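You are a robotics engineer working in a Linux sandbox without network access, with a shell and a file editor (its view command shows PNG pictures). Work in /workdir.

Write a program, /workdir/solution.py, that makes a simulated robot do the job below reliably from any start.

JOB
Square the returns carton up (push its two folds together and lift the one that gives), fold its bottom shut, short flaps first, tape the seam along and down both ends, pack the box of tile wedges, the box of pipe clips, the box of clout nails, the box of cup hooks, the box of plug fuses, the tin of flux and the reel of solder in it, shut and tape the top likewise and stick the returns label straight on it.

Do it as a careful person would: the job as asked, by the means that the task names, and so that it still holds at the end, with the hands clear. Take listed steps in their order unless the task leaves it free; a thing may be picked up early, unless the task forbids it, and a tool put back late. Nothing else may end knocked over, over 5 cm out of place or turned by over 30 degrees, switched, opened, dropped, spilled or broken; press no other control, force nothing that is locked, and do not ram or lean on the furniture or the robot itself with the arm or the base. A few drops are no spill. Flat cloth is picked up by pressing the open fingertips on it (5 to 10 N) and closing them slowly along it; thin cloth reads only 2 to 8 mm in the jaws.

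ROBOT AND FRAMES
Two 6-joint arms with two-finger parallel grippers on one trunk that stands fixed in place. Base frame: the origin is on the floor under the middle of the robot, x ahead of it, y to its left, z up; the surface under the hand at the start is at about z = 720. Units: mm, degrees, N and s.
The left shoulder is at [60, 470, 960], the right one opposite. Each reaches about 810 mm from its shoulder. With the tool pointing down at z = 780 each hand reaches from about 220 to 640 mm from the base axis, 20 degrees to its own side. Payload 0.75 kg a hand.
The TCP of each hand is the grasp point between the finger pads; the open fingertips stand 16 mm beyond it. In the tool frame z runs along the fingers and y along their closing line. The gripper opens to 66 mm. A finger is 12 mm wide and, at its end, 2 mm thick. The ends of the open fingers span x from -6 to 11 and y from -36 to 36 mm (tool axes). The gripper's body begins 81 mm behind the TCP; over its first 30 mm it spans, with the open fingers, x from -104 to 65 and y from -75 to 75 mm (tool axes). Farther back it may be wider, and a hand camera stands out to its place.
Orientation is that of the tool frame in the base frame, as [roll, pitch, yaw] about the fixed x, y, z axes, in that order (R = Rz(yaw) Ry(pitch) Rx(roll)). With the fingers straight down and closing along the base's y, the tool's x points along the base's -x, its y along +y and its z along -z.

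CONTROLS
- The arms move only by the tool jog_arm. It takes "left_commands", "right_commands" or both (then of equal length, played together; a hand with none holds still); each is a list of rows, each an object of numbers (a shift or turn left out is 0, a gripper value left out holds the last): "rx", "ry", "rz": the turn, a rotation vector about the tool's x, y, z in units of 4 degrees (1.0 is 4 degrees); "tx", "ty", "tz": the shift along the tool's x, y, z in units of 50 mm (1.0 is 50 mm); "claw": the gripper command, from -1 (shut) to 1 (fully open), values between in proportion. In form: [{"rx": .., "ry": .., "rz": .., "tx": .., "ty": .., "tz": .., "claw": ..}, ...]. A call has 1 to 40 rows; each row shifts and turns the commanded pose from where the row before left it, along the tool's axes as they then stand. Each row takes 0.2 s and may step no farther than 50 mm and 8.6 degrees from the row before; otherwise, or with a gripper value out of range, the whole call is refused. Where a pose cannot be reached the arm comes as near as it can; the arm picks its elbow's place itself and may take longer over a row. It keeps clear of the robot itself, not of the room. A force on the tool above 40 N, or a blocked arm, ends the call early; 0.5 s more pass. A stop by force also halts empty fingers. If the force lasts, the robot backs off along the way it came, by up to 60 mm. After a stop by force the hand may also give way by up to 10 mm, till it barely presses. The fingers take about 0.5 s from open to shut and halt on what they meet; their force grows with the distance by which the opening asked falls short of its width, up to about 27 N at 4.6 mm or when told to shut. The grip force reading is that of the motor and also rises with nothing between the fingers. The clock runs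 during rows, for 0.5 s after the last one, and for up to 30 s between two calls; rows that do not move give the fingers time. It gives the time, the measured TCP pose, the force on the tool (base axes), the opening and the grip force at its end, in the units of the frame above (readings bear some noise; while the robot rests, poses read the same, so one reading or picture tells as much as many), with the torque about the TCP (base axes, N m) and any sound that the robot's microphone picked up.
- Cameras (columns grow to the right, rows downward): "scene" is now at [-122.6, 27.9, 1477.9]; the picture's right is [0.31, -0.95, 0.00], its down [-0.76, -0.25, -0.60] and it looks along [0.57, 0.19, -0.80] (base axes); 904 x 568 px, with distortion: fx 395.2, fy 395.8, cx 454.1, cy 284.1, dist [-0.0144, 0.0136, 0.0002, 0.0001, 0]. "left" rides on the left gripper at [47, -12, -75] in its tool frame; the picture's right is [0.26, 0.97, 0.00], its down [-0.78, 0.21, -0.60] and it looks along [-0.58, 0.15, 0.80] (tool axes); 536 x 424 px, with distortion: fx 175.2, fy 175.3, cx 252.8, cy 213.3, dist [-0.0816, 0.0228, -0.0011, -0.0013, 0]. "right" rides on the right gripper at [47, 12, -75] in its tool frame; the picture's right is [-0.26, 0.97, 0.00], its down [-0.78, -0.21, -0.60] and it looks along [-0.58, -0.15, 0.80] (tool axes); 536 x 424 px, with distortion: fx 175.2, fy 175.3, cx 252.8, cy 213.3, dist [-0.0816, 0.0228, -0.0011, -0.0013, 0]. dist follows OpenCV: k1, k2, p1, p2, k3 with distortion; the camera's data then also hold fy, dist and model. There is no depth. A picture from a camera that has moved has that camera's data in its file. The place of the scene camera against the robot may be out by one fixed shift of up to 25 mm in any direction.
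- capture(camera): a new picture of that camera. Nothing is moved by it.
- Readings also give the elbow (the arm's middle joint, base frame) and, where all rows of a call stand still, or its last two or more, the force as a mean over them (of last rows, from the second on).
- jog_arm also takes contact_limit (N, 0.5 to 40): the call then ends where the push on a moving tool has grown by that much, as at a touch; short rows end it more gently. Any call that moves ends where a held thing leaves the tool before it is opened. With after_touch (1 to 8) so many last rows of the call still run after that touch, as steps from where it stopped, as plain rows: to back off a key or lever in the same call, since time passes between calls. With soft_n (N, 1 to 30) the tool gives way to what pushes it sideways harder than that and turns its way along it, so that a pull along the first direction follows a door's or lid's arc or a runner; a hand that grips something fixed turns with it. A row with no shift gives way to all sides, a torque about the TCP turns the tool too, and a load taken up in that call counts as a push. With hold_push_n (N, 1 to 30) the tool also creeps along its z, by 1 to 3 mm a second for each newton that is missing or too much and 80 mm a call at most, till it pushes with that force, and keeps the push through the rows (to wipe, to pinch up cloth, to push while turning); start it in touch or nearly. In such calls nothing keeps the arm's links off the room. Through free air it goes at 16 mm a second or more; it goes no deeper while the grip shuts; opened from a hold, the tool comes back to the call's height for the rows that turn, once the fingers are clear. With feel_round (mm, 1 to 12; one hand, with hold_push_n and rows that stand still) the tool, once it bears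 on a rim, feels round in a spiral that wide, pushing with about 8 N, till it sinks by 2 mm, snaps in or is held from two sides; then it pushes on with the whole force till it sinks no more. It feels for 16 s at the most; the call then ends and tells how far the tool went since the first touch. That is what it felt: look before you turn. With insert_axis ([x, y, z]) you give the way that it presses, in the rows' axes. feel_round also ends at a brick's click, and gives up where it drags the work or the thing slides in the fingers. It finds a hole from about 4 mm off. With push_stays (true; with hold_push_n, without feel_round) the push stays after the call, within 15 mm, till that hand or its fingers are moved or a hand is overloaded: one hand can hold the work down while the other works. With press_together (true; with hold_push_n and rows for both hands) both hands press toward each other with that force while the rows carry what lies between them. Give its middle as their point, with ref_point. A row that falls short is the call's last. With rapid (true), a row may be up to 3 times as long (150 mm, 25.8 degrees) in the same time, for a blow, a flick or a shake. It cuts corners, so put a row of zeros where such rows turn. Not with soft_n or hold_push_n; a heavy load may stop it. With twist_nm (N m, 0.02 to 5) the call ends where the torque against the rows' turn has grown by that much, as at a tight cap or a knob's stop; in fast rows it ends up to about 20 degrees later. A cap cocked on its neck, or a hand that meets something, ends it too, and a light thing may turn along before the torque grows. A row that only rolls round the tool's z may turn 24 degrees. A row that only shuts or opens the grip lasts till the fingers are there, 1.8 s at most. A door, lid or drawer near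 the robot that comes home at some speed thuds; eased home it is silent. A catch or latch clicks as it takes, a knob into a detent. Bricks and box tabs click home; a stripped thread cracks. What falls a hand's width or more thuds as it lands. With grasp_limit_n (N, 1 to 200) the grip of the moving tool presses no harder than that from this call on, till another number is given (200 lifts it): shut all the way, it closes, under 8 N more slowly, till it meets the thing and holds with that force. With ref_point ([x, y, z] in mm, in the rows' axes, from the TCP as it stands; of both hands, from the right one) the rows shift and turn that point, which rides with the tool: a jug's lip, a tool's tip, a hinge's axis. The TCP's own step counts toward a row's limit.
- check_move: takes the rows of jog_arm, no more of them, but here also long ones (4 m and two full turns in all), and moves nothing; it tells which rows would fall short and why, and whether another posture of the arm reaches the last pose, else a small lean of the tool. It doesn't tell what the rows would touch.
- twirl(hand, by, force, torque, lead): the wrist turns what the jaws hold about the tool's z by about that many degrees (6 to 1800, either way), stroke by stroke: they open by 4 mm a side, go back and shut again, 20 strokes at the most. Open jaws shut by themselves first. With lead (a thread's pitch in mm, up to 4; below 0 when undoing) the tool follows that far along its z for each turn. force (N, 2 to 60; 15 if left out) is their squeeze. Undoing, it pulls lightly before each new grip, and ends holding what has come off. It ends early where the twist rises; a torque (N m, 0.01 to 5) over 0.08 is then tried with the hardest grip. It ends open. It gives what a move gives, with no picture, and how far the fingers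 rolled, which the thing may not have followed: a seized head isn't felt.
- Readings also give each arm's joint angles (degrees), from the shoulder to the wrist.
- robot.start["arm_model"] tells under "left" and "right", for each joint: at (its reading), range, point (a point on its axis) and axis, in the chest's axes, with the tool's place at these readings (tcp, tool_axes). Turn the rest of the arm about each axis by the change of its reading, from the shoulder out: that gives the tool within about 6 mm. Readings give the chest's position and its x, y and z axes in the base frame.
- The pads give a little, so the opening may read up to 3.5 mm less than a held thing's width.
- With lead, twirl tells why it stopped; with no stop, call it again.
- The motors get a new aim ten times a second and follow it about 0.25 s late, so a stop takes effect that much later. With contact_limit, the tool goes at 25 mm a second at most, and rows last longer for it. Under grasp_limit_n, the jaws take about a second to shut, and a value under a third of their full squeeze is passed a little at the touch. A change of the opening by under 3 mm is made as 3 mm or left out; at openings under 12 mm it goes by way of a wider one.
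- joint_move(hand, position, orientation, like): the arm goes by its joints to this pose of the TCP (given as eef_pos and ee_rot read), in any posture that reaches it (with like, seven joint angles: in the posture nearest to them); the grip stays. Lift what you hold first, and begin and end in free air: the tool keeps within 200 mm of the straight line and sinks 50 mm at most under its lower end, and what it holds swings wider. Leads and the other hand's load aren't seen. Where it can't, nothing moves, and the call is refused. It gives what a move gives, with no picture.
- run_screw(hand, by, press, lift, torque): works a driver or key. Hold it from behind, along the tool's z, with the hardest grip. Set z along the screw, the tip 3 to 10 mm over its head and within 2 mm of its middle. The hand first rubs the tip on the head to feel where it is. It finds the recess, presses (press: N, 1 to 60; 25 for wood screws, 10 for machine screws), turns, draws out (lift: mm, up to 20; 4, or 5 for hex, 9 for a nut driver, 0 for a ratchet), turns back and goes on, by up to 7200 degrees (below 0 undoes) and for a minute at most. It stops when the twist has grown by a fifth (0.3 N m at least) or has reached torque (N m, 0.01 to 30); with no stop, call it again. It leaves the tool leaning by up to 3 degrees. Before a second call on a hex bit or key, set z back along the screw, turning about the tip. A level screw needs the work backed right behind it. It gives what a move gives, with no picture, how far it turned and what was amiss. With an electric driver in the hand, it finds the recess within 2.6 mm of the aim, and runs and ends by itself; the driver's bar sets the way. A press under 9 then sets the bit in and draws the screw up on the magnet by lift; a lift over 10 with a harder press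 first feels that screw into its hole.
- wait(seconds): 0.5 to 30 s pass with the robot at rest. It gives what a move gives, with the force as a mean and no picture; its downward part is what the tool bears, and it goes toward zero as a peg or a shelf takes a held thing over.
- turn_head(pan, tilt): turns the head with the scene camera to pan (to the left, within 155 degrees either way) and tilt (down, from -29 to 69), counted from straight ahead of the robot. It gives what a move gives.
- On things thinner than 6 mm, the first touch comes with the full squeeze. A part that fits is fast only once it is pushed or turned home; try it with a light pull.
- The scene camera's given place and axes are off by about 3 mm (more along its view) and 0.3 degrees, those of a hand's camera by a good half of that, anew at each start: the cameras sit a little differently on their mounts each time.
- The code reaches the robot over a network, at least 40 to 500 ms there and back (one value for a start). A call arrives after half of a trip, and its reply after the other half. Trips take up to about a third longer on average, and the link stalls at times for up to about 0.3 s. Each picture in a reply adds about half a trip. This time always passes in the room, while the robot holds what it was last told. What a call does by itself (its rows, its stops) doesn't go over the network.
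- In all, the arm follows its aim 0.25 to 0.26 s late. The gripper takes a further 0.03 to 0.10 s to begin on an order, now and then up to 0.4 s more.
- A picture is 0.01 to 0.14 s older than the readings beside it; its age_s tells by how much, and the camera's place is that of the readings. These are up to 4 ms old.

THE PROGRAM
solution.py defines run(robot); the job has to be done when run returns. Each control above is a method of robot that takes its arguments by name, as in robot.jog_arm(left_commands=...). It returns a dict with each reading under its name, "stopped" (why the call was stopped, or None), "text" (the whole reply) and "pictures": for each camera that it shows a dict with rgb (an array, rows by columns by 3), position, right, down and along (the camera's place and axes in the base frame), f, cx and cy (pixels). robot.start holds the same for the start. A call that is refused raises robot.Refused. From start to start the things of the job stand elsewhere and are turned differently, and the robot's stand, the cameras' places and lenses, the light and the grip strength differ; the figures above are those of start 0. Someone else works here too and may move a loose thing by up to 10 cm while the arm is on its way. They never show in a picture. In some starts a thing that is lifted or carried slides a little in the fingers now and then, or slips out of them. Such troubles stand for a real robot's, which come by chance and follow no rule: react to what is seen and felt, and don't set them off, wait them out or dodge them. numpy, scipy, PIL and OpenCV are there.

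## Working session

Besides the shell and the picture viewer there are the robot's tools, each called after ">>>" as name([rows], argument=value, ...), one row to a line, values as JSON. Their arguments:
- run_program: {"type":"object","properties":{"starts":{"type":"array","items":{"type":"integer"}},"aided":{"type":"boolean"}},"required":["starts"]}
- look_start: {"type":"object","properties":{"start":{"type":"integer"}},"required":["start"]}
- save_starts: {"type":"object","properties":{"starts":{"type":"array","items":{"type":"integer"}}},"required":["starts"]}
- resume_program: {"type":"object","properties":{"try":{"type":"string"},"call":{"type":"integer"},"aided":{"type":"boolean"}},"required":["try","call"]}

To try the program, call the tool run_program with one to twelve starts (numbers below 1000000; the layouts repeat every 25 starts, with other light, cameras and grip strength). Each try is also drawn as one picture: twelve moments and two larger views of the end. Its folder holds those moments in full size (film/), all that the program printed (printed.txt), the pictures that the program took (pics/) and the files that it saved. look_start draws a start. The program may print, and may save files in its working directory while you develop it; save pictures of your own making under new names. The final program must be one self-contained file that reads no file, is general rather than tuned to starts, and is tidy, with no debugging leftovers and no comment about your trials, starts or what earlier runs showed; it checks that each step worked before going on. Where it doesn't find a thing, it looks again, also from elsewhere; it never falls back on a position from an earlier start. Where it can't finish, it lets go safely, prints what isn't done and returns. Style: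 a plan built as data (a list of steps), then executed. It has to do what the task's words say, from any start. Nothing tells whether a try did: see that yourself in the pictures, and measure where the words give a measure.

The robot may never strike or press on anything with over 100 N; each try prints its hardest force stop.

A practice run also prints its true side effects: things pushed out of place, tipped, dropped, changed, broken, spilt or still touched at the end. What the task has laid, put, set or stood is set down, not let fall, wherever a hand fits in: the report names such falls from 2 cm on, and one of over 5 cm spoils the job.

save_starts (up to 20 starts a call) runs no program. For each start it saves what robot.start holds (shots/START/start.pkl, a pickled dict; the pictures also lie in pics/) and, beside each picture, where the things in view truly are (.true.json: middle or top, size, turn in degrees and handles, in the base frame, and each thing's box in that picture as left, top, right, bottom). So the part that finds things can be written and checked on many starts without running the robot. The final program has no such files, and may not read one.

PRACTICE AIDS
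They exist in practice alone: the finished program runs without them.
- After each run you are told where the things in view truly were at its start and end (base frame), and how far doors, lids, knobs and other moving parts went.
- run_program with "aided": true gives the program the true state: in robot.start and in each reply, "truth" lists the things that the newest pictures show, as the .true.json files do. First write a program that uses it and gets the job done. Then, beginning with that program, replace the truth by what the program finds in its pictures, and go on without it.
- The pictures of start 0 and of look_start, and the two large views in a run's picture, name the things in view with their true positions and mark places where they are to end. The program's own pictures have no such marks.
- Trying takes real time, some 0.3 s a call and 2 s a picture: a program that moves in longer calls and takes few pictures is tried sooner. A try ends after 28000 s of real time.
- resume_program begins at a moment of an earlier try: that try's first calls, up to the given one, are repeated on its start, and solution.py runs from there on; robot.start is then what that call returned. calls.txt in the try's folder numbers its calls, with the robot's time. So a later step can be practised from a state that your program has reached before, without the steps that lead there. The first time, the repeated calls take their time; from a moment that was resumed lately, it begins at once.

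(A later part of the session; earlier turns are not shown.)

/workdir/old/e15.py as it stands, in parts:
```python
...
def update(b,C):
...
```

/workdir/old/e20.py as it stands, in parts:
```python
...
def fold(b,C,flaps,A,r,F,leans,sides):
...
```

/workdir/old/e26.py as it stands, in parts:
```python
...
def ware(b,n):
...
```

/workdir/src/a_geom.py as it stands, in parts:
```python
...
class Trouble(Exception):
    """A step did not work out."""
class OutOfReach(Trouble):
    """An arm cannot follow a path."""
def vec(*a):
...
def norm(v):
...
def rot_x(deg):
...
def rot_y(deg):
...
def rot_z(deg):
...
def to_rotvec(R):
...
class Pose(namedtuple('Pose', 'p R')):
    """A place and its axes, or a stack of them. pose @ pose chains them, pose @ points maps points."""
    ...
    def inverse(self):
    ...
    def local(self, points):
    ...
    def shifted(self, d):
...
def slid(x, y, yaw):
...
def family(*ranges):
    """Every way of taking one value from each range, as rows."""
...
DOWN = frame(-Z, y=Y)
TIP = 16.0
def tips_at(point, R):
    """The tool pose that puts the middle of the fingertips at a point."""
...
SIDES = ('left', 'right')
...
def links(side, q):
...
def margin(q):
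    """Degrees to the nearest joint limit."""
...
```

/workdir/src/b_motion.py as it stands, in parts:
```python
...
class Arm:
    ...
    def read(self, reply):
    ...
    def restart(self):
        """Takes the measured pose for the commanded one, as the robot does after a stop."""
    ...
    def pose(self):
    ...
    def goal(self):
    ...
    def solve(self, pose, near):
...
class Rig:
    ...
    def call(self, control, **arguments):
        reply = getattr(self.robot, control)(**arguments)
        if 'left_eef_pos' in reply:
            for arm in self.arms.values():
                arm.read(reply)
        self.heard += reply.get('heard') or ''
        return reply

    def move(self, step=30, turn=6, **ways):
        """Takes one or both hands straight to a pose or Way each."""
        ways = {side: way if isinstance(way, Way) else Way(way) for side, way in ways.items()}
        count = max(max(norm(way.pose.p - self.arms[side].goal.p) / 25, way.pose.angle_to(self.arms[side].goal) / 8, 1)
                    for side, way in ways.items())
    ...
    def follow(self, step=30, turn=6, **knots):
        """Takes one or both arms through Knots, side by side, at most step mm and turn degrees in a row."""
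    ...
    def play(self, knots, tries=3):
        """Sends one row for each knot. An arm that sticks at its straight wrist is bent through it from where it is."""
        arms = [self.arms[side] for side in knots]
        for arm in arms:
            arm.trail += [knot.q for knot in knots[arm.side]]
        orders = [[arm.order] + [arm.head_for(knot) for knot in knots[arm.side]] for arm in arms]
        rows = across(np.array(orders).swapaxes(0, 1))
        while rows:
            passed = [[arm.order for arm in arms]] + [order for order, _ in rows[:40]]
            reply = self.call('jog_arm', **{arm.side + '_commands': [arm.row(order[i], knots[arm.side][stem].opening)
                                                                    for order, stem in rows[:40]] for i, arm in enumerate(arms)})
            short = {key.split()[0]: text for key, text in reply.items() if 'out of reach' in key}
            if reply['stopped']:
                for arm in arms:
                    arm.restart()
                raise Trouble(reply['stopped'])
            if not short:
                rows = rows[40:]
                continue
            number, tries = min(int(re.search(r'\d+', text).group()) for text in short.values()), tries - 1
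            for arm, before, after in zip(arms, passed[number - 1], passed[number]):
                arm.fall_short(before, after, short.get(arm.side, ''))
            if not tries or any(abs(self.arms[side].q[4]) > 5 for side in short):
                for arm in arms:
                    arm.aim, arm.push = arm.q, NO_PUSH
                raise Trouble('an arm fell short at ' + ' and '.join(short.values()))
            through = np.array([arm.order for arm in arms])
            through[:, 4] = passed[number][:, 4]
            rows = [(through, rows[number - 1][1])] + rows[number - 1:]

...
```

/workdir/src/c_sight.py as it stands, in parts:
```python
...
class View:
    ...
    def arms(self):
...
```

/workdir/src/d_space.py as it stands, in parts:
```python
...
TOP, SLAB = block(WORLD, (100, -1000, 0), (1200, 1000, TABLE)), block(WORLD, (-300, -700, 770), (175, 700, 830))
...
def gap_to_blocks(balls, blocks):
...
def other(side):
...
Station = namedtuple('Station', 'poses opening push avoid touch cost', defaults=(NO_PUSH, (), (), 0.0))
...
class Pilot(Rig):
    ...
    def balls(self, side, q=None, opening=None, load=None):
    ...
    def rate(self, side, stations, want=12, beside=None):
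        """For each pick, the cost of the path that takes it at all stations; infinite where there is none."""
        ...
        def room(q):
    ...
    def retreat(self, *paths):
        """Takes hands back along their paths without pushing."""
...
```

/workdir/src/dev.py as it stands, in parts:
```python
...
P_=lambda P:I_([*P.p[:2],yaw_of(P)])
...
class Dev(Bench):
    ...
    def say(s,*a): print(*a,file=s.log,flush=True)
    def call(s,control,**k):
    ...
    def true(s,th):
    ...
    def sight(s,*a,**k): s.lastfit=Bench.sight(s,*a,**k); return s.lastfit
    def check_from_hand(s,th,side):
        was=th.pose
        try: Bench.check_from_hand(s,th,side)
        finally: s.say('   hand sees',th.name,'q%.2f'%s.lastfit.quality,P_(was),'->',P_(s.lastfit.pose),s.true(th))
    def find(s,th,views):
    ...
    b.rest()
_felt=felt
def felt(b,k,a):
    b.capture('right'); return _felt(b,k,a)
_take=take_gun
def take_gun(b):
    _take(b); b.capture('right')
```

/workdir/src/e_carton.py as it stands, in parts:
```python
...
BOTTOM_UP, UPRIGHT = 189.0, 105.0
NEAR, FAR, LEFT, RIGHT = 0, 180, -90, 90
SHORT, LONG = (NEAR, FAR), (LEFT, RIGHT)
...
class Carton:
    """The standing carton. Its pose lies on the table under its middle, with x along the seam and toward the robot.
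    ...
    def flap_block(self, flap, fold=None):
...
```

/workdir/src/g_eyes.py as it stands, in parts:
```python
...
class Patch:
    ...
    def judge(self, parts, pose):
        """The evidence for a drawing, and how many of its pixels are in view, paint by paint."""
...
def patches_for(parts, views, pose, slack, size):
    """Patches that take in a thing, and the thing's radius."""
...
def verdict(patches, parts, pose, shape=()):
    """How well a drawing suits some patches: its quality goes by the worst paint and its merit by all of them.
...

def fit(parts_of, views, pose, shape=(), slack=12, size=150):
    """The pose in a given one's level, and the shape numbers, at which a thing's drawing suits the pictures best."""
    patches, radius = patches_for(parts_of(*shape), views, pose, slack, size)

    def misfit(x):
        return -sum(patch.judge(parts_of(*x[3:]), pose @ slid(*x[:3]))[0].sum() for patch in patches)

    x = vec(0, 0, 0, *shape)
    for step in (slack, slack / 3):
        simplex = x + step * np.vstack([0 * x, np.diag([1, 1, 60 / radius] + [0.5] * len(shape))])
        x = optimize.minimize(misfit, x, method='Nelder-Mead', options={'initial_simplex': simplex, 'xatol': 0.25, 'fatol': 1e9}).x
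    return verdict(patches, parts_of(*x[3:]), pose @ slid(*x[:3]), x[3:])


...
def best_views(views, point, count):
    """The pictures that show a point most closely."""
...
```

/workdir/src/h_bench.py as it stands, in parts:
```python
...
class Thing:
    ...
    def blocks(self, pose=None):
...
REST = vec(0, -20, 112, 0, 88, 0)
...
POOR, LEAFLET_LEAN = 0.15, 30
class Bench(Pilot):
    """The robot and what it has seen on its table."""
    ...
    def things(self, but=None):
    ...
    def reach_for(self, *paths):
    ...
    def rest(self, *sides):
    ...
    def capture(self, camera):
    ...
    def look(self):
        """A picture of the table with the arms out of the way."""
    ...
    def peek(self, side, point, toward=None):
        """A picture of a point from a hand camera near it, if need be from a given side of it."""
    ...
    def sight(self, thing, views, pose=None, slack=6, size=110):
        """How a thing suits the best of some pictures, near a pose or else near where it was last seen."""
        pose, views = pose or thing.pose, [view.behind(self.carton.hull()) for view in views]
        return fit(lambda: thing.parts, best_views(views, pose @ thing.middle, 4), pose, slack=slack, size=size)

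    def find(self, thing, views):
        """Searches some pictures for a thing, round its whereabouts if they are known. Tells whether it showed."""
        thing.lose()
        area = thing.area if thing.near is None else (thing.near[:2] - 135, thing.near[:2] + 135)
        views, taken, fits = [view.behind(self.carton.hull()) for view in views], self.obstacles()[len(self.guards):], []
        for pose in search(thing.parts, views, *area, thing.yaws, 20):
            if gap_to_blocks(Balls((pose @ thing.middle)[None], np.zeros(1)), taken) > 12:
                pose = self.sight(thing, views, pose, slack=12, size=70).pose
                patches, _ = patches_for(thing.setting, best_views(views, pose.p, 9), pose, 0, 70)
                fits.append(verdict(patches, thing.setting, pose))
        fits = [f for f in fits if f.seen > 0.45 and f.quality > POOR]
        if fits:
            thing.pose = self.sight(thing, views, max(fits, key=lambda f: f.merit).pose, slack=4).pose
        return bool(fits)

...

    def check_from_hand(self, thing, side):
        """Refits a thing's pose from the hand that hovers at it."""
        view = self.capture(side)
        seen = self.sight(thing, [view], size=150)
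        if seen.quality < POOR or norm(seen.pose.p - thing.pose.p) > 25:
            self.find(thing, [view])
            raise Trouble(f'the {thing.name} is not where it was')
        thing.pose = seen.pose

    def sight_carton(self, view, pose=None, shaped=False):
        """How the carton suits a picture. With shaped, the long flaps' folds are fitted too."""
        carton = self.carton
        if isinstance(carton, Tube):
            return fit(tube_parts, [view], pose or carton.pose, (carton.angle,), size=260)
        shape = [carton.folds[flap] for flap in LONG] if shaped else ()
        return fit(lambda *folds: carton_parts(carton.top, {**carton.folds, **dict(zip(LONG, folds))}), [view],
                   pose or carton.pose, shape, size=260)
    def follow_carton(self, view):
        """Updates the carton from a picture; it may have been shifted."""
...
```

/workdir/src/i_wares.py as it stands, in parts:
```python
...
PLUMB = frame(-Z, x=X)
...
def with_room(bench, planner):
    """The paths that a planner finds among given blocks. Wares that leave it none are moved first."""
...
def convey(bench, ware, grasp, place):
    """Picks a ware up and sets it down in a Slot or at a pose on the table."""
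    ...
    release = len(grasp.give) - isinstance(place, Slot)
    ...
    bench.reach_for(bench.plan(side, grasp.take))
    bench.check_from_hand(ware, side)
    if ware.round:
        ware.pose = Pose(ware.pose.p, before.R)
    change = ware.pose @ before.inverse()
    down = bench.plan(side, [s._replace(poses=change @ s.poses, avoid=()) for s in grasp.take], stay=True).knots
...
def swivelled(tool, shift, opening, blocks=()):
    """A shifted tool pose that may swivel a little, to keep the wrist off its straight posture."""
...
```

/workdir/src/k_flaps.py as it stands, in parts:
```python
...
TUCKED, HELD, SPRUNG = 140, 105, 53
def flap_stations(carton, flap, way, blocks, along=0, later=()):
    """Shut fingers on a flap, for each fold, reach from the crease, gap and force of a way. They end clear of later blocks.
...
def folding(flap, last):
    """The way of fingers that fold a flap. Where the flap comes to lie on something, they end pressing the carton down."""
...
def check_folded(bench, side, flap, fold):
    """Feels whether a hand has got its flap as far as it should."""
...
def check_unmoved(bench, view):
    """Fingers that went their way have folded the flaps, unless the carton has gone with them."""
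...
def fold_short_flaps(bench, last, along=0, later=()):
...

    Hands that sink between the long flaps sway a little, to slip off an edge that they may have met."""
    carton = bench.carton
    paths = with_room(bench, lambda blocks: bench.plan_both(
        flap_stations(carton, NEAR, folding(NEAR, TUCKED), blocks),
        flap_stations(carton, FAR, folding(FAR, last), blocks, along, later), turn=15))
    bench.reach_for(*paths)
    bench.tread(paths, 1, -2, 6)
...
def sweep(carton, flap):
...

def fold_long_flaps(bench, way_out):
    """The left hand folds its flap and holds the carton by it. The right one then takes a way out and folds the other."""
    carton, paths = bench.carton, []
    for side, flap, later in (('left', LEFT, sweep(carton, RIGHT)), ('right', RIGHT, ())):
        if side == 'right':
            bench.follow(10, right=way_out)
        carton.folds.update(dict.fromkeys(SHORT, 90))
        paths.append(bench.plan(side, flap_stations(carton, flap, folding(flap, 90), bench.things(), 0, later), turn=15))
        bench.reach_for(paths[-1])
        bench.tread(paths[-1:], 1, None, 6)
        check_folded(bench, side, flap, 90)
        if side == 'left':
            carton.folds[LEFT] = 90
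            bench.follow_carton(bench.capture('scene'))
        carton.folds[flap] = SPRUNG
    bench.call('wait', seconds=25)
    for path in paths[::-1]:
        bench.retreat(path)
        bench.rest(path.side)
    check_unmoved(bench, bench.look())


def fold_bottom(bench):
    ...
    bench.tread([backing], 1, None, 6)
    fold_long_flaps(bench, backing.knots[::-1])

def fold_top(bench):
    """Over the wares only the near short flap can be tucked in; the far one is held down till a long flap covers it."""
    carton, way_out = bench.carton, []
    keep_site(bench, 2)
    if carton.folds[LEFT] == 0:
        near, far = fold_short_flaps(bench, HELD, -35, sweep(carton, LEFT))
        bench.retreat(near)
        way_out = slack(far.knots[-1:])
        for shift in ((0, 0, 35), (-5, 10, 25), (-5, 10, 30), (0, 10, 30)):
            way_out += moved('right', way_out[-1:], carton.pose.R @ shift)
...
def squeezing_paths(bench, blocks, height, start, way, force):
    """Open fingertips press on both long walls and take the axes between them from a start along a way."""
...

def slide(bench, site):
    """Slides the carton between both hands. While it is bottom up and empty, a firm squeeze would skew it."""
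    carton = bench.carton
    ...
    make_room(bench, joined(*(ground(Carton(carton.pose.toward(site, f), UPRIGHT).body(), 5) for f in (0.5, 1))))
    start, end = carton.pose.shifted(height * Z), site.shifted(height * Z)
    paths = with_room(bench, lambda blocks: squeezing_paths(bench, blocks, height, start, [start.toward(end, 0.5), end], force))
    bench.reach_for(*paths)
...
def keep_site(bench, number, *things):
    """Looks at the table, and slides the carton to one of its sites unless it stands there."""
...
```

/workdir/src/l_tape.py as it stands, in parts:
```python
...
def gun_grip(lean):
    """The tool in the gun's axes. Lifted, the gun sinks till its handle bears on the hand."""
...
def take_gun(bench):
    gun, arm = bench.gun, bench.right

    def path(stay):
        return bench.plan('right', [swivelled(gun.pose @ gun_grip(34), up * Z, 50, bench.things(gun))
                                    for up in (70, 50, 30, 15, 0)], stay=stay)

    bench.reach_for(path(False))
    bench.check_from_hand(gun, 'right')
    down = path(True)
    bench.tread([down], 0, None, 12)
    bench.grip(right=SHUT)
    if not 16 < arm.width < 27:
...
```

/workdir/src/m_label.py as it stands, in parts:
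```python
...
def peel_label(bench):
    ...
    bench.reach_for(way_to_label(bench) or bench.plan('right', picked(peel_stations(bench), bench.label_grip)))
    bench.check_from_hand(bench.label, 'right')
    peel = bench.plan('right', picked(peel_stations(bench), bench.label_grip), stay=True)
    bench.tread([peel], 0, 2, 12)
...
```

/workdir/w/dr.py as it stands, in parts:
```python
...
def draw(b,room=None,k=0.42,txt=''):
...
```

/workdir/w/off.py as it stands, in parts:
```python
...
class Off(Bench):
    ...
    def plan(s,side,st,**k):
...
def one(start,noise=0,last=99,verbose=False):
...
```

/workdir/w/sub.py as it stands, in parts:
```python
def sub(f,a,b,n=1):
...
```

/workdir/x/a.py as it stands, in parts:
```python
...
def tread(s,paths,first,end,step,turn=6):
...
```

View /workdir/w/m.jpg

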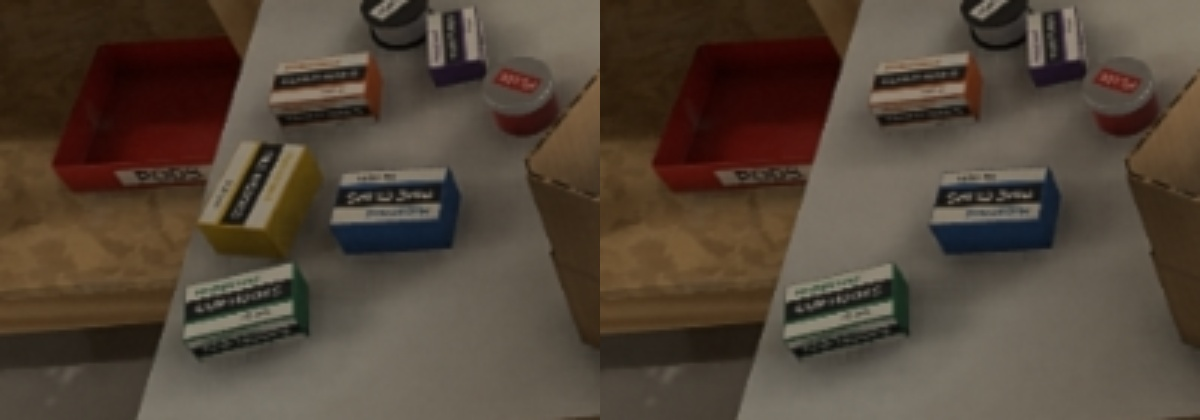

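```bash
cd /workdir; cat w/sub.py; cat w/t15.py | head -40; echo ------; cat w/t17.py | head -40; cat > /tmp/e.py <<'E'
exec(open('/workdir/w/sub.py').read())
sub('b_motion.py',"""        self.heard += reply.get('heard') or ''
        return reply
""","""        self.heard += reply.get('heard') or ''
        if reply.get('stopped'):
            for arm in self.arms.values():
                arm.restart()
            raise Trouble(reply['stopped'])
        return reply
""")
sub('b_motion.py',"""            if reply['stopped']:
                for arm in arms:
                    arm.restart()
                raise Trouble(reply['stopped'])
            if not short:""","""            if not short:""")
sub('g_eyes.py',"def fit(parts_of, views, pose, shape=(), slack=12, size=150):","def fit(parts_of, views, pose, shape=(), slack=12, size=150, leash=math.inf):")
sub('g_eyes.py',"""    def misfit(x):
        return -sum(patch.judge(parts_of(*x[3:]), pose @ slid(*x[:3]))[0].sum() for patch in patches)
""","""    def misfit(x):
        evidence = sum(patch.judge(parts_of(*x[3:]), pose @ slid(*x[:3]))[0].sum() for patch in patches)
        return 1000 * max(norm(x[:2]) - leash, 0) - evidence
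""")
sub('h_bench.py',"pose, slack=slack, size=size)","pose, slack=slack, size=size, leash=30)")
sub('h_bench.py',"""                pose = self.sight(thing, views, pose, slack=12, size=70).pose
                patches, _ = patches_for(thing.setting, best_views(views, pose.p, 9), pose, 0, 70)
                fits.append(verdict(patches, thing.setting, pose))
        fits = [f for f in fits if f.seen > 0.45 and f.quality > POOR]
""","""                alone = self.sight(thing, views, pose, slack=12, size=70)
                patches, _ = patches_for(thing.setting, best_views(views, alone.pose.p, 9), alone.pose, 0, 70)
                amid = verdict(patches, thing.setting, alone.pose)
                if all(f.seen > 0.45 and f.quality > POOR for f in (alone, amid)):
                    fits.append(amid)
""")
E
python3 /tmp/e.py; grep -n "stopped\|Trouble" src/j_tube.py src/c_sight.py; sed -n 60,135p src/j_tube.py
```

```text
def sub(f,a,b,n=1):
    f='/workdir/src/'+f; s=open(f).read(); assert s.count(a)==n,(f,a,s.count(a)); open(f,'w').write(s.replace(a,b))
# perception benchmark on logged pictures
exec(open('/workdir/w/lib.py').read())
import multiprocessing as mp
W=[Ware(*r) for r in WARES]
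def tp(t): return on_table(*t['centre'][:2],t['yaw'])
def job(d):
    rig=fakerig(); out=[]; rs=np.random.default_rng(0); fs=sorted(glob.glob(d+'/c*.pkl'))[26:]
    for f in fs[::int(sys.argv[1])]:
        v=getview(rig,f)
        for w in W:
            t=v.truth.get(w.name)
            if not t or abs(t['centre'][2]-720-w.size[2]/2)>3: continue
            P=tp(t); dist=norm(P.p-v.pose.p)
            if v.camera!='scene' and dist>330: continue
            a=fit(lambda:w.parts,[v],P,slack=6,size=110)
            ang=rs.uniform(0,360); Q=P@slid(*(rot_z(ang)[:2,0]*rs.uniform(45,100)),rs.uniform(-20,20))
            b=fit(lambda:w.parts,[v],Q,slack=6,size=110)
            out.append((d[-7:],v.n,v.camera[0],W.index(w),a.quality,a.seen,norm(a.pose.p-P.p),b.quality,b.seen,norm(b.pose.p-P.p)))
    return out
if __name__=='__main__':
    R=sum(mp.Pool(2).map(job,sorted(glob.glob('/workdir/runs/081_*'))),[]); pickle.dump(R,open('/workdir/w/t15.pk','wb'))
    for cam in('s','lr'):
        for k in range(7):
            p=np.array([r[4] for r in R if r[2] in cam and r[3]==k and r[5]>0.6]); n=np.array([r[7] for r in R if r[2] in cam and r[3]==k and r[8]>0.6 and r[9]>25])
            if len(p)>2 and len(n)>2: print(cam,k,len(p),'pos',np.percentile(p,(0,3,10,50)),'neg',np.percentile(n,(50,90,97,100)))
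    print([(r[0][-2:],r[1],r[2],r[3],round(r[4],2)) for r in R if r[4]<0.2 and r[5]>0.6][:40])
------
# survey + re-find benchmark
exec(open('/workdir/w/lib.py').read())
import multiprocessing as mp,time
def tp(T,n):
    t=T[n]; return on_table(*t['handles'][0][:2],t['yaw']) if 'gun' in n else on_table(*t['centre'][:2],t['yaw']+90*n.startswith('returns'))
def job(d):
    r=_R(); r.start=pickle.load(open('/workdir/shots/7/start.pkl','rb')); g=Bench(r); fs=sorted(glob.glob(d+'/c*.pkl')); k=[i for i,f in enumerate(fs) if 'scene' in f][1]
    V=[getview(g,f) for f in fs[:k+1]]; T={}
    for v in V[::-1]: T.update(v.truth)
    for v in V: v.place()
    for c in('scene','left','right'): g.whites[c]=table_colour([v for v in V if v.camera==c])
    views=[V[-1]]+V[1:-1]; t=time.process_time()
    g.carton=Tube(search(tube_parts(2), views[:1], (220, -240), (560, 160), range(-40, 41, 5), 1)[0], 2); g.follow_carton(views[0]); o=['C q%.2f'%g.sight_carton(views[0]).quality]
    for th in (g.label,g.gun,*g.wares):
        n='red tape gun' if th is g.gun else th.name; ok=g.find(th,[v for v in views if v.camera!=other(th.side)])
        if not ok: o.append('MISS'); continue
        s=g.sight(th,views[:1]); e=norm(th.pose.p-tp(T,n).p) if n in T else -1; P=th.pose
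        th.pose=P@slid(*np.random.default_rng(len(o)).uniform(-70,70,2),0); ok=g.find(th,views[:1]); e2=norm(th.pose.p-P.p) if ok else -1; th.pose=P
        o.append('%d/%.2f%s/%d'%(e,s.quality,'h'*bool(s.seen<.6),e2))
    return d[-11:]+' '+' '.join(o)+' %.0fs'%(time.process_time()-t)
if __name__=='__main__':
    D=[d for d in sorted(sum((glob.glob('/workdir/runs/'+p+'_*') for p in sys.argv[1:]),[])) if len(glob.glob(d+'/*scene.pkl'))>2]
    for l in mp.Pool(2).imap(job,D): print(l)
src/j_tube.py:97:        raise Trouble('the folds have not given')
src/j_tube.py:127:        raise Trouble('the right hand has lost the fold')
src/j_tube.py:137:        raise Trouble('the carton is not square')
src/j_tube.py:224:    raise Trouble('there is no room to open the carton')
src/j_tube.py:246:        raise Trouble('a ware still lies where the carton is to stand')
src/j_tube.py:277:        raise Trouble('the flat carton does not lie where it can be opened')
        force, down = np.interp(angle, (12, 20, 30, 40, 60), (10, 16, 15, 7, 4)), np.interp(angle, (50, 80, 92), (1, 3, 8))
        pairs.append((stop(angle, force * (angle < 85)), vee(angle, force, down)))
    pairs += [(stop(92, 0, gap, up), pairs[-1][1]) for gap, up in ((25, 30), (70, 90), (120, 150))]
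    left, right = map(list, zip(*pairs))
    right += [vee(angle, 2, 7) for angle in (100, 110, 120, 127, OVERBENT)]
    right += [vee(angle, 1, 4) for angle in (127, 120, 110, 100, 90)]
    right += [vee(90, 0, 0, gap, up) for gap, up in ((0, 5), (40, 25), (80, 60))]
    return bench.plan_both(left, right, turn=11)


def feel_table(bench, path):
    """Lowers a hand till it sinks no more, and corrects the arm's height and its path by where that is."""
    arm = bench.arms[path.side]
    for _ in range(7):
        height = arm.pose.p[2]
        bench.move(**{path.side: arm.goal.shifted(-2.5 * Z)})
        if arm.force[2] > 12 or arm.pose.p[2] > height - 0.7 and arm.pose.p[2] > arm.goal.p[2] + 2:
            break
    half = arm.width / 2 + 2
    error = np.clip((arm.pose @ family((-6, 11), (-half, half), (TIP,)))[:, 2].min() - TABLE, -6, 6)
    arm.base[2] -= error
    path.knots[:] = moved(path.side, path.knots, error * Z)


def crack(bench, paths):
    """Opens the flat carton a little and lets it down. Where it gives, the hands come nearer to each other."""
    def span():
        return bench.carton.pose.R[:, 1] @ (bench.left.pose.p - bench.right.pose.p)

    for path in paths:
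        feel_table(bench, path)
    bench.tread(paths, 2, 6, 4)
    flat = span()
    bench.tread(paths, 6, 9, 4)
    gave = span() < flat - 15
    bench.tread(paths, 9, 14, 7)
    if not gave:
        raise Trouble('the folds have not given')


def sight_tube(bench):
    """Finds the lying carton's pose and angle. Once it has opened, it takes a picture from its side to tell them apart."""
    tube, views = bench.carton, [bench.look()]
    while True:
        seen = max((fit(tube_parts, views, tube.pose.shifted(y * Y), (angle,), size=130)
                    for angle, y in family((2, 35, 65, 92), (0, -40, 40))), key=lambda f: f.weight)
        tube.pose, tube.angle = seen.pose, abs(seen.shape[0])
        if tube.angle <= FLAT or len(views) > 1:
            return
        views.append(bench.peek('left', tube.pose @ (0, 150, 60), tube.pose.R[:, 1]))


def square(bench):
    sight_tube(bench)
    if bench.carton.angle <= FLAT:
        lay_out(bench)
    bench.review()
    left, right = paths = with_room(bench, lambda blocks: squaring_paths(bench, bench.carton, blocks))
    bench.reach_for(*paths)
    bench.tread(paths, 1, 3, 8)
    if bench.carton.angle <= FLAT:
        crack(bench, paths)
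    bench.tread(paths, 14 if bench.carton.angle <= FLAT else 3, len(left.knots) - 3, 8, 3)
    if bench.left.pose.p[2] < bench.left.goal.p[2] - 8:
        bench.move(8, left=bench.left.pose.shifted(bench.carton.pose.R @ (0, 25, 0)))
    bench.tread([left], -3, None, 14)
    if bench.right.pose.p[2] < bench.right.goal.p[2] - 4 and bench.right.force[2] < 3:
        raise Trouble('the right hand has lost the fold')
    bench.tread([right], len(left.knots), -8, 10)
    bench.call('wait', seconds=10)
    bench.tread([right], -8, None, 10)
    bench.carton.angle = 92


def check_square(bench):
    sight_tube(bench)
```

```bash
cd /workdir; sed -n 1,12p runs/095_start128/calls.txt | cut -c1-200; grep -h -i "stop" runs/09*/calls.txt | cut -c1-150 | head; cat > /tmp/e.py <<'E'
exec(open('/workdir/w/sub.py').read())
sub('h_bench.py','''    def check_from_hand(self, thing, side):
        """Refits a thing's pose from the hand that hovers at it."""
        view = self.capture(side)
        seen = self.sight(thing, [view], size=150)
        if seen.quality < POOR or norm(seen.pose.p - thing.pose.p) > 25:
            self.find(thing, [view])
            raise Trouble(f'the {thing.name} is not where it was')
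        thing.pose = seen.pose

    def sight_carton(self, view, pose=None, shaped=False):
        """How the carton suits a picture. With shaped, the long flaps' folds are fitted too."""
        carton = self.carton
        if isinstance(carton, Tube):
            return fit(tube_parts, [view], pose or carton.pose, (carton.angle,), size=260)
        shape = [carton.folds[flap] for flap in LONG] if shaped else ()
''','''    def confirm(self, thing, view):
        """The pose at which a picture from close by shows a thing. It has to be about the known one."""
        seen = self.sight(thing, [view], size=150)
        if seen.quality < POOR or norm(seen.pose.p - thing.pose.p) > 25:
            self.find(thing, [view])
            raise Trouble(f'the {thing.name} is not where it was')
        return seen.pose

    def sight_carton(self, view, pose=None, shape=()):
        """How the carton suits a picture. Where a shape tells the long flaps' folds, they are fitted too."""
        carton = self.carton
        if isinstance(carton, Tube):
            return fit(tube_parts, [view], pose or carton.pose, (carton.angle,), size=260)
''')
sub('i_wares.py',"""    bench.check_from_hand(ware, side)
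    if ware.round:
        ware.pose = Pose(ware.pose.p, before.R)
""","""    ware.pose = bench.confirm(ware, bench.capture(side))
    if ware.round:
        ware.pose = Pose(ware.pose.p, before.R)
""")
sub('m_label.py',"    bench.check_from_hand(bench.label, 'right')\n","    bench.label.pose = bench.confirm(bench.label, bench.capture('right'))\n")
sub('l_tape.py','''    gun, arm = bench.gun, bench.right

    def path(stay):
        return bench.plan('right', [swivelled(gun.pose @ gun_grip(34), up * Z, 50, bench.things(gun))
                                    for up in (70, 50, 30, 15, 0)], stay=stay)

    bench.reach_for(path(False))
    bench.check_from_hand(gun, 'right')
    down = path(True)
    bench.tread([down], 0, None, 12)
''','''    """Just above the handle the hand sees too little of the gun to place it, so it looks from farther off first."""
    gun, arm = bench.gun, bench.right
    gun.pose = bench.confirm(gun, bench.peek('right', gun.pose @ gun.middle))
    down = bench.plan('right', [swivelled(gun.pose @ gun_grip(34), up * Z, 50, bench.things(gun)) for up in (70, 50, 30, 15, 0)])
    bench.reach_for(down)
    bench.confirm(gun, bench.capture('right'))
    bench.tread([down], 1, None, 12)
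''')
sub('k_flaps.py','''def fold_long_flaps(bench, way_out):
    """The left hand folds its flap and holds the carton by it. The right one then takes a way out and folds the other."""
    carton, paths = bench.carton, []
    for side, flap, later in (('left', LEFT, sweep(carton, RIGHT)), ('right', RIGHT, ())):
        if side == 'right':
            bench.follow(10, right=way_out)
        carton.folds.update(dict.fromkeys(SHORT, 90))
        paths.append(bench.plan(side, flap_stations(carton, flap, folding(flap, 90), bench.things(), 0, later), turn=15))
        bench.reach_for(paths[-1])
        bench.tread(paths[-1:], 1, None, 6)
        check_folded(bench, side, flap, 90)
        if side == 'left':
            carton.folds[LEFT] = 90
            bench.follow_carton(bench.capture('scene'))
        carton.folds[flap] = SPRUNG
    bench.call('wait', seconds=25)
    for path in paths[::-1]:
        bench.retreat(path)
        bench.rest(path.side)
    check_unmoved(bench, bench.look())
''','''def fold_long_flap(bench, side, flap, places, later=()):
    """Folds a long flap at the first of some places along it where the hand has room. Returns the hand's path."""
    for along in places:
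        with suppress(OutOfReach):
            path = bench.plan(side, flap_stations(bench.carton, flap, folding(flap, 90), bench.things(), along, later), turn=15)
            break
    else:
        raise OutOfReach(f'the {side} hand cannot get at its long flap')
    bench.reach_for(path)
    bench.tread([path], 1, None, 6)
    check_folded(bench, side, flap, 90)
    return path


def fold_long_flaps(bench, places, way_out):
    """The left hand folds its flap and holds the carton by it. The right one then takes a way out and folds the other."""
    carton = bench.carton
    carton.folds.update(dict.fromkeys(SHORT, 90))
    left = fold_long_flap(bench, 'left', LEFT, places, sweep(carton, RIGHT))
    carton.folds[LEFT] = 90
    check_unmoved(bench, bench.capture('scene'))
    carton.folds[LEFT] = SPRUNG
    bench.follow(10, right=way_out)
    right = fold_long_flap(bench, 'right', RIGHT, (0, 25))
    carton.folds[RIGHT] = SPRUNG
    bench.call('wait', seconds=25)
    for path in (right, left):
        bench.retreat(path)
        bench.rest(path.side)
    check_unmoved(bench, bench.look())


def sight_flaps(bench):
    """Notes which of the long flaps have kept a fold."""
    carton, view = bench.carton, bench.look()
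    seen = max((bench.sight_carton(view, shape=shape) for shape in family((0, SPRUNG), (0, SPRUNG))), key=lambda f: f.weight)
    carton.pose = seen.pose
    carton.folds.update({flap: SPRUNG * (fold > 25) for flap, fold in zip(LONG, seen.shape)})
''')
sub('k_flaps.py','''    carton = bench.carton
    keep_site(bench, 0)
    if carton.folds[NEAR] == 0:''','''    carton = bench.carton
    if carton.folds[NEAR]:
        sight_flaps(bench)
    keep_site(bench, 0)
    if not carton.folds[NEAR]:''')
sub('k_flaps.py',"    fold_long_flaps(bench, backing.knots[::-1])","    fold_long_flaps(bench, (0,), backing.knots[::-1])")
sub('k_flaps.py','''    """Over the wares only the near short flap can be tucked in; the far one is held down till a long flap covers it."""
    carton, way_out = bench.carton, []
    keep_site(bench, 2)
    if carton.folds[LEFT] == 0:''','''    """Over the wares only the near short flap can be tucked in; the far one is held down till a long flap covers it.

    That flap is pushed close to the hold, or the carton would swing round it."""
    carton, way_out = bench.carton, []
    if carton.folds[NEAR]:
        sight_flaps(bench)
    keep_site(bench, 2)
    if not carton.folds[LEFT] and not carton.folds[RIGHT]:''')
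sub('k_flaps.py','''    fold_long_flaps(bench, way_out)


def check_flaps(bench):
    if min(bench.sight_carton(bench.look(), shaped=True).shape) < 20:
''','''    fold_long_flaps(bench, (-45, -30, -15, 0), way_out)


def check_flaps(bench):
    sight_flaps(bench)
    if not all(bench.carton.folds.values()):
''')
sub('k_flaps.py','''def slide(bench, site):
''','''def draw(bench, goal):
    """Draws the open carton along its seam, with the fingertips inside its far wall."""
    start = bench.carton.pose
    leans, tilts, rolls = family(range(25, 51, 5), range(-24, 25, 8), (0, 180)).T
    R = np.array([rot_x(tilt) @ rot_y(lean) @ PLUMB @ rot_z(roll) for lean, tilt, roll in zip(leans, tilts, rolls)])
    way = [(-85, 215, 0), (-85, 150, 0), (-98, 86, 0), (-114, 86, 6)]
    stations = []
    for pose, (x, z, force) in zip([start] * 4 + [goal] * 4, way + way[::-1]):
        there = Carton(pose, UPRIGHT)
        avoid = [there.flap_block(flap) for flap in (NEAR, *LONG)] if force else there.blocks()
        stations.append(Station(pose @ tips_at((x, 0, z), R), 40, -force * pose.R[:, 0], avoid + bench.things(), there.blocks(),
                                np.abs(tilts) / 30))
    side = min(SIDES, key=lambda side: bench.rate(side, stations).min())
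    path = bench.plan(side, stations)
    bench.reach_for(path)
    bench.tread([path], 1, None, 8)
    bench.carton.pose = goal
    bench.follow_carton(bench.look())


def slide(bench, site):
''')
sub('k_flaps.py','''    """Slides the carton between both hands. While it is bottom up and empty, a firm squeeze would skew it."""''','''    """Slides the carton between both hands. Bottom up and empty, a firm squeeze would skew it; full, it slips lengthwise."""''')
sub('k_flaps.py','''    start, end = carton.pose.shifted(height * Z), site.shifted(height * Z)
    paths = with_room(bench, lambda blocks: squeezing_paths(bench, blocks, height, start, [start.toward''','''    along = carton.pose.local(site.p)[0]
    if along < -20 and carton.top == UPRIGHT and not any(carton.folds.values()):
        with suppress(OutOfReach):
            draw(bench, carton.pose @ slid(along, 0, 0))
    start, end = carton.pose.shifted(height * Z), site.shifted(height * Z)
    paths = with_room(bench, lambda blocks: squeezing_paths(bench, blocks, height, start, [start.toward''')
sub('dev.py','''    def check_from_hand(s,th,side):
        was=th.pose
        try: Bench.check_from_hand(s,th,side)
        finally: s.say('   hand sees',th.name,'q%.2f'%s.lastfit.quality,P_(was),'->',P_(s.lastfit.pose),s.true(th))''','''    def confirm(s,th,view):
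        was=th.pose
        try: return Bench.confirm(s,th,view)
        finally: now,th.pose=th.pose,s.lastfit.pose; s.say('   hand sees',th.name,'q%.2f'%s.lastfit.quality,P_(was),'->',P_(s.lastfit.pose),s.true(th)); th.pose=now''')
sub('dev.py','''_felt=felt
def felt(b,k,a):
    b.capture('right'); return _felt(b,k,a)
_take=take_gun
def take_gun(b):
    _take(b); b.capture('right')
''','''_take=take_gun
def take_gun(b):
    _take(b); b.capture('scene')
''')
E
python3 /tmp/e.py; cat w/off.py; grep -n "shaped\|check_from_hand" src/*.py
```

```text
1 1.4 s turn_head
2 4.7 s jog_arm
3 5.8 s joint_move
4 8.4 s jog_arm
5 9.5 s joint_move
6 9.9 s capture
7 13.3 s jog_arm
8 13.7 s capture
9 18.0 s jog_arm
10 18.4 s capture
11 22.3 s jog_arm
12 22.8 s capture
# offline run of the whole plan on a kinematic robot with perfect (noisy) sight: off.py STARTS [noise] [last step]
import sys,time,traceback,builtins
exec(open('/workdir/w/lay.py').read().split("if __name__")[0])
S7=pickle.load(open('/workdir/shots/7/start.pkl','rb'))
LAY=pickle.load(open('/workdir/w/layouts.pk','rb'))
class Fake:
    class Refused(Exception): pass
    start=S7
class Off(Bench):
    def call(s,control,**k): s.calls+=1; s.heard+='rip snap'; return {'stopped':None}
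    def play(s,knots,tries=3):
        s.calls+=1; s.rows+=len(next(iter(knots.values()))); s.heard+='rip'
        for side,run in knots.items():
            a=s.arms[side]; a.trail+=[k.q for k in run]; a.q=a.aim=a.order=run[-1].q; a.push=run[-1].push
            for k in run:
                if k.opening is not None: a.opening=k.opening
    def pin(s,side): s.arms[side].exact=True
    def grip(s,**k):
        for side,o in k.items():
            a=s.arms[side]; a.opening=a.width=o; tip=a.goal@(TIP*Z)
            if o==0:
                for w in s.loose():
                    if norm(w.pose.p-tip)<30: a.width=w.size[1]-2
                if s.gun.pose and norm(s.gun.pose@(60,0,7)-tip)<10: a.width=22
    def capture(s,c): s.pics+=1
    def review(s,*t):
        for w in s.wares:
            if not w.pose and not w.slot: w.pose=s.was.shifted(2*(w.near-s.was.p))
        s.look(); s.follow_carton(None)
    def follow_carton(s,v):
        c=s.carton
        if getattr(c,'seen',None) is not c.pose:
            if hasattr(c,'seen') or not isinstance(c,Tube): c.pose=c.pose@slid(*(s.rng.uniform(-1,1,3)*s.noise*(1,1,.35)))
            c.seen=c.pose
    def sight_carton(s,v,pose=None,shaped=False): return Fit(s.carton.pose,(53,53),1,1,1,1)
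    def check_from_hand(s,t,side): s.pics+=1
    def find(s,t,v): return False
    def sight(s,t,*a,**k): return Fit(t.pose,(),-1,1,1,1)
    def find_again(s,t,v): pass
    def plan(s,side,st,**k):
        p=Bench.plan(s,side,st,**k); s.last=p; return p
    def reach_for(s,*ps):
        s.worst=max(s.worst,*(p.cost for p in ps)); Bench.reach_for(s,*ps)
def survey_(b):
    L=LAY[b.start]; b.carton=Tube(on_table(*L['carton']),2); b.gun.pose=on_table(*L['gun']); b.label.pose=on_table(*L['label'])
    for w in b.wares: w.pose=on_table(*L[w.name])
    take_stock(b,np.tile([max(632,max(w.pose.p[0] for w in b.wares)+60,corners(b.carton.hull())[:,0].max()+40)+92.4,100,880],(40,1)))
def tape_cover(*a): return 1
def sight_tube(b):
    b.look(); b.follow_carton(None)
    if b.carton.angle>8: b.peek('left', b.carton.pose @ (0, 150, 60), b.carton.pose.R[:, 1])
def feel_table(b,p): pass
def stuck_label(b): b.look(); return Fit(b.carton.pose@Pose(vec(0,40,105),np.eye(3)),(),1,1,1,1)
_convey,_drag=convey,drag
def convey(b,w,g,r):
    b.ev+=f"{'p' if isinstance(r,Slot) else 'T'}{b.wares.index(w)}{g.side[0]}{g.cost:.1f} "; _convey(b,w,g,r)
def drag(b,w,room):
    b.was=p=w.pose; r=_drag(b,w,room)
    if w.pose is not p: b.ev+=f'D{b.wares.index(w)} '
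    return r
def one(start,noise=0,last=99,verbose=False):
    b=Off(Fake); b.start=start; b.calls=b.rows=b.pics=0; b.noise=noise; b.rng=np.random.default_rng(start+100*int(noise)); b.ev=''; t=time.process_time(); b.hist=[]
    for i,st in enumerate(PLAN[:last+1]):
        b.worst=0; p0=b.carton and b.carton.pose
        try:
            (survey_ if i==0 else st.act)(b)
            if i: st.check(b)
        except Trouble as e:
            b.ev+=f'FAIL[{i} {st.words}: {e}]'
            if verbose: traceback.print_exc()
            break
        if st.act is lay_out and b.carton.pose is not p0: b.ev+='K(%d,%d,%d) '%(*(b.carton.pose.p-p0.p)[:2],yaw_of(b.carton.pose)-yaw_of(p0))
        if b.worst>2.5 and 'pack' not in st.words: b.ev+=f'!{i}:{b.worst:.1f} '
        b.hist.append([w.pose for w in b.wares])
    print(start,b.ev,f'| {b.rows*.2+b.calls*.6:.0f}s {b.pics}pics cpu{time.process_time()-t:.0f}',flush=True); return b
if __name__=='__main__':
    starts=eval(sys.argv[1]); starts=[starts] if isinstance(starts,int) else list(starts); a=[float(sys.argv[2]) if len(sys.argv)>2 else 0,int(sys.argv[3]) if len(sys.argv)>3 else 99]
    if len(starts)==1: one(starts[0],*a,True)
    else:
        import multiprocessing as mp
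        def job(s):
            try: one(s,*a)
            except Exception: print(s,traceback.format_exc()[-600:])
        with mp.Pool(2) as P: P.map(job,starts,1)
```

```bash
cd /workdir; python3 - <<'E'
s=open('w/off.py').read()
s=s.replace("def sight_carton(s,v,pose=None,shaped=False)","def sight_carton(s,v,pose=None,shape=())").replace("def check_from_hand(s,t,side): s.pics+=1","def confirm(s,t,v): return t.pose")
s=s.replace("def one(start","""_draw,_flf=draw,fold_long_flap
def draw(b,g):
    try: _draw(b,g); b.ev+='draw%s%.1f '%(b.last.side[0],b.last.cost)
    except OutOfReach: b.ev+='NODRAW '; raise
def fold_long_flap(b,side,flap,places,later=()):
    p=_flf(b,side,flap,places,later)
    if len(places)>2: b.ev+='L%d '%b.carton.pose.local(b.left.goal@(TIP*Z))[0]
    return p
def one(start""")
open('w/off.py','w').write(s)
E
mkdir -p x; cat > x/body.py <<'E'
def run(robot):
    b=Bench(robot); rs=np.random.default_rng(1); out=[]
    b.rest()
    while len(out)<260:
        side=SIDES[len(out)%2]; a=b.arms[side]
        R=rot_z(rs.uniform(0,360))@rot_y(rs.uniform(0,75))@DOWN@rot_z(rs.uniform(0,360))
        p=vec(rs.uniform(120,330),rs.uniform(-450,450),0)
        zs=np.arange(1000,725,-8.0); P=[tips_at(p+z*Z,R) for z in zs]
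        try: qs=[a.solve(x,REST) for x in P]
        except OutOfReach: continue
        if min(margin(q) for q in qs)<5 or min(abs(q[4]) for q in qs)<10 or qs[0][4]<0 or qs[-1][4]<0 or min(q[2] for q in qs)<30: continue
        g=[float(gap_to_blocks(b.balls(side,q),[SLAB])) for q in qs]
        if g[0]<50 or min(g)>45: continue
        rows=[]; cur=a.sent; qq=[a.order+f*(qs[0]-a.order) for f in (0.25,.5,.75)]
        for x in [links(side,q).tool for q in qq]+P:
            d=cur.inverse()@x; cur=x; rows.append(dict(zip(('tx','ty','tz','rx','ry','rz'),[*(d.p/50).tolist(),*(to_rotvec(d.R)/4).tolist()])))
        try: r=robot.check_move(**{side+'_commands':rows})
        except robot.Refused as e: continue
        out.append((side,qs,r['text']))
    pickle.dump(out,open('body.pk','wb')); print(out[0][2][:600])
E
EXP=x/body.py w/b.sh 20 0; export OMP_NUM_THREADS=1 OPENBLAS_NUM_THREADS=1; python3 w/off.py "range(25)" 4 2>&1 | cut -c1-200
```

```text
0 T4l3.7 K(27,0,-10) p0l3.1 p1l3.4 p2l2.3 p3l2.7 p4l2.5 p5l1.9 p6l2.6 drawr1.1 L-38 !17:2.8  | 834s 66pics cpu12
1 T2r3.1 T5l1.9 K(1,74,-1) !3:2.5 p0l4.3 p1l3.9 p2r2.1 p3l2.4 p4l3.1 p5l2.1 p6l2.4 drawr1.1 L-38 !17:2.8  | 816s 66pics cpu15
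2 T4l1.8 K(-1,18,11) !3:3.1 p0l2.7 p1l4.4 p2l2.4 p3l2.9 p4l2.5 p5l2.0 p6l2.4 drawr1.1 L-38 !17:2.8  | 799s 64pics cpu14
3 T0l2.1 T1l1.9 T5r3.5 K(11,47,-11) !3:2.6 p0l2.6 p1l3.3 p2l2.1 p3l2.8 p4l3.0 p5r2.0 p6l2.6 drawr1.1 L-38 !17:2.8  | 835s 68pics cpu17
4 T0l1.7 T1l2.7 T2l2.2 T4l4.4 K(-16,14,-3) p0l2.4 p1l3.0 p2l2.0 p3l2.6 p4l2.5 p5l2.1 p6l2.5 drawr1.1 L-38 !17:2.8  | 840s 70pics cpu15
5 T1l2.1 T4l2.2 !3:2.7 D0 p0l3.5 p1l3.1 p2l2.3 p3l2.6 p4l2.5 p5l2.0 p6l2.6 drawr1.1 L-38 !17:2.7  | 802s 67pics cpu14
6 T5l1.6 K(11,-3,-4) p0l4.7 p1l3.7 p2l2.1 p3l2.6 p4l2.8 p5l1.9 p6l2.5 drawr1.1 L-29 !17:2.5  | 782s 64pics cpu13
7 T1l1.9 T4r3.4 !3:2.7 p0l3.0 p1l3.1 p2l2.5 p3l3.6 p4r3.0 p5l3.3 p6l2.3 drawr1.1 L-30 !17:2.5  | 785s 66pics cpu14
8 T5l2.3 T6r2.5 !3:2.8 p0l3.0 p1l3.4 p2l2.3 p3l2.8 p4r3.1 p5l2.1 p6r2.1 drawr1.1 L-38 !17:2.7  | 786s 66pics cpu13
9 K(-1,-1,2) p0l3.0 p1l4.2 p2l2.7 p3l2.8 p4l2.9 p5l2.8 p6l2.4 drawr1.1 L-38 !17:2.6  | 776s 62pics cpu10
10 T1l2.0 T6r2.3 p0l3.2 p1l3.0 p2l2.3 p3l2.6 T4l3.2 p4l2.5 p5l2.1 p6r2.0 drawr1.1 L-29 !17:2.5  | 811s 68pics cpu14
11 p0l3.1 p1l4.1 p2l3.9 p3l2.7 p4l3.0 p5l2.0 p6l2.5 drawr1.1 L-38 !17:2.6  | 758s 62pics cpu14
12 T1l1.9 T3l1.9 p0l3.2 p1l3.1 p2l2.2 p3l2.2 D4 p4l3.1 p5l2.1 p6l2.6 drawr1.3 L-38 !17:2.7  | 796s 67pics cpu11
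13 T0l1.8 !3:3.4 p0l2.5 p1l3.3 p2l3.0 p3l3.1 p4l2.9 p5l2.1 p6r3.3 drawr1.1 L-38 !17:2.7  | 782s 64pics cpu13
14 T2l1.8 K(14,0,-1) p0l3.3 p1l5.2 p2l2.0 p3l2.6 p4l2.6 p5l1.9 p6l4.0 drawr1.1 L-38 !17:2.8  | 784s 64pics cpu12
15 T1l2.6 T4l2.4 K(2,1,-2) !3:2.9 p0l3.0 p1l2.7 p2l2.1 p3l2.7 p4l2.9 p5l2.7 p6r3.5 drawr1.3 L-38 !17:2.6  | 814s 66pics cpu17
16 T0l1.9 D4 !3:3.4 p0l2.4 p1l3.0 p2l2.4 p3l2.4 p4l2.9 p5l2.2 p6l2.6 drawl1.2 L-38 !17:2.7  | 773s 65pics cpu11
18 T5l3.4 !3:3.2 p0l2.8 p1l3.8 p2l2.0 p3l2.4 p4l2.9 p5l2.0 p6l2.3 drawl1.3 L-38 !17:2.7  | 768s 64pics cpu11
17 T2l2.0 p0l2.8 p1l3.3 p2l1.9 p3l2.8 p4l3.6 p5l2.2 p6l3.0 drawr1.1 L-38 !17:2.6  | 768s 64pics cpu15
20 K(17,3,1) p0l3.0 p1l3.3 p2l2.0 p3l2.7 p4l3.0 p5l2.2 p6l2.9 drawr1.1 L-38 !17:2.8  | 772s 62pics cpu13
19 T1l4.7 T3l2.2 T4l2.2 K(78,77,-16) p0l2.7 p1l2.8 p2l2.2 p3l2.5 p4l2.7 p5l2.1 p6l3.1 drawr1.1 L-38 !17:2.7  | 834s 68pics cpu21
21 T6l1.7 K(27,42,-9) p0l2.9 p1l3.8 p2l2.6 p3l2.8 p4l3.4 p5l2.2 p6l2.4 drawr1.1 L-38 !17:2.8  | 787s 64pics cpu16
22 T1l2.0 p0l4.5 p1l3.1 p2l2.0 p3l2.8 p4l2.9 p5l1.9 p6l2.7 drawr1.1 L-30  | 764s 64pics cpu14
23 T2l1.5 K(0,45,1) p0l3.1 p1l4.1 p2l1.8 p3l2.7 p4l3.0 p5l2.0 p6l5.0 drawr1.1 L-38 !17:2.6  | 789s 64pics cpu13
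24 T0l3.8 T1l3.1 D2 T2r3.8 K(-28,73,12) p0l2.6 p1l3.4 p2r2.0 p3l2.7 p4l4.2 p5l2.4 p6l2.4 drawr1.1 L-38 !17:2.7  | 868s 69pics cpu19
```

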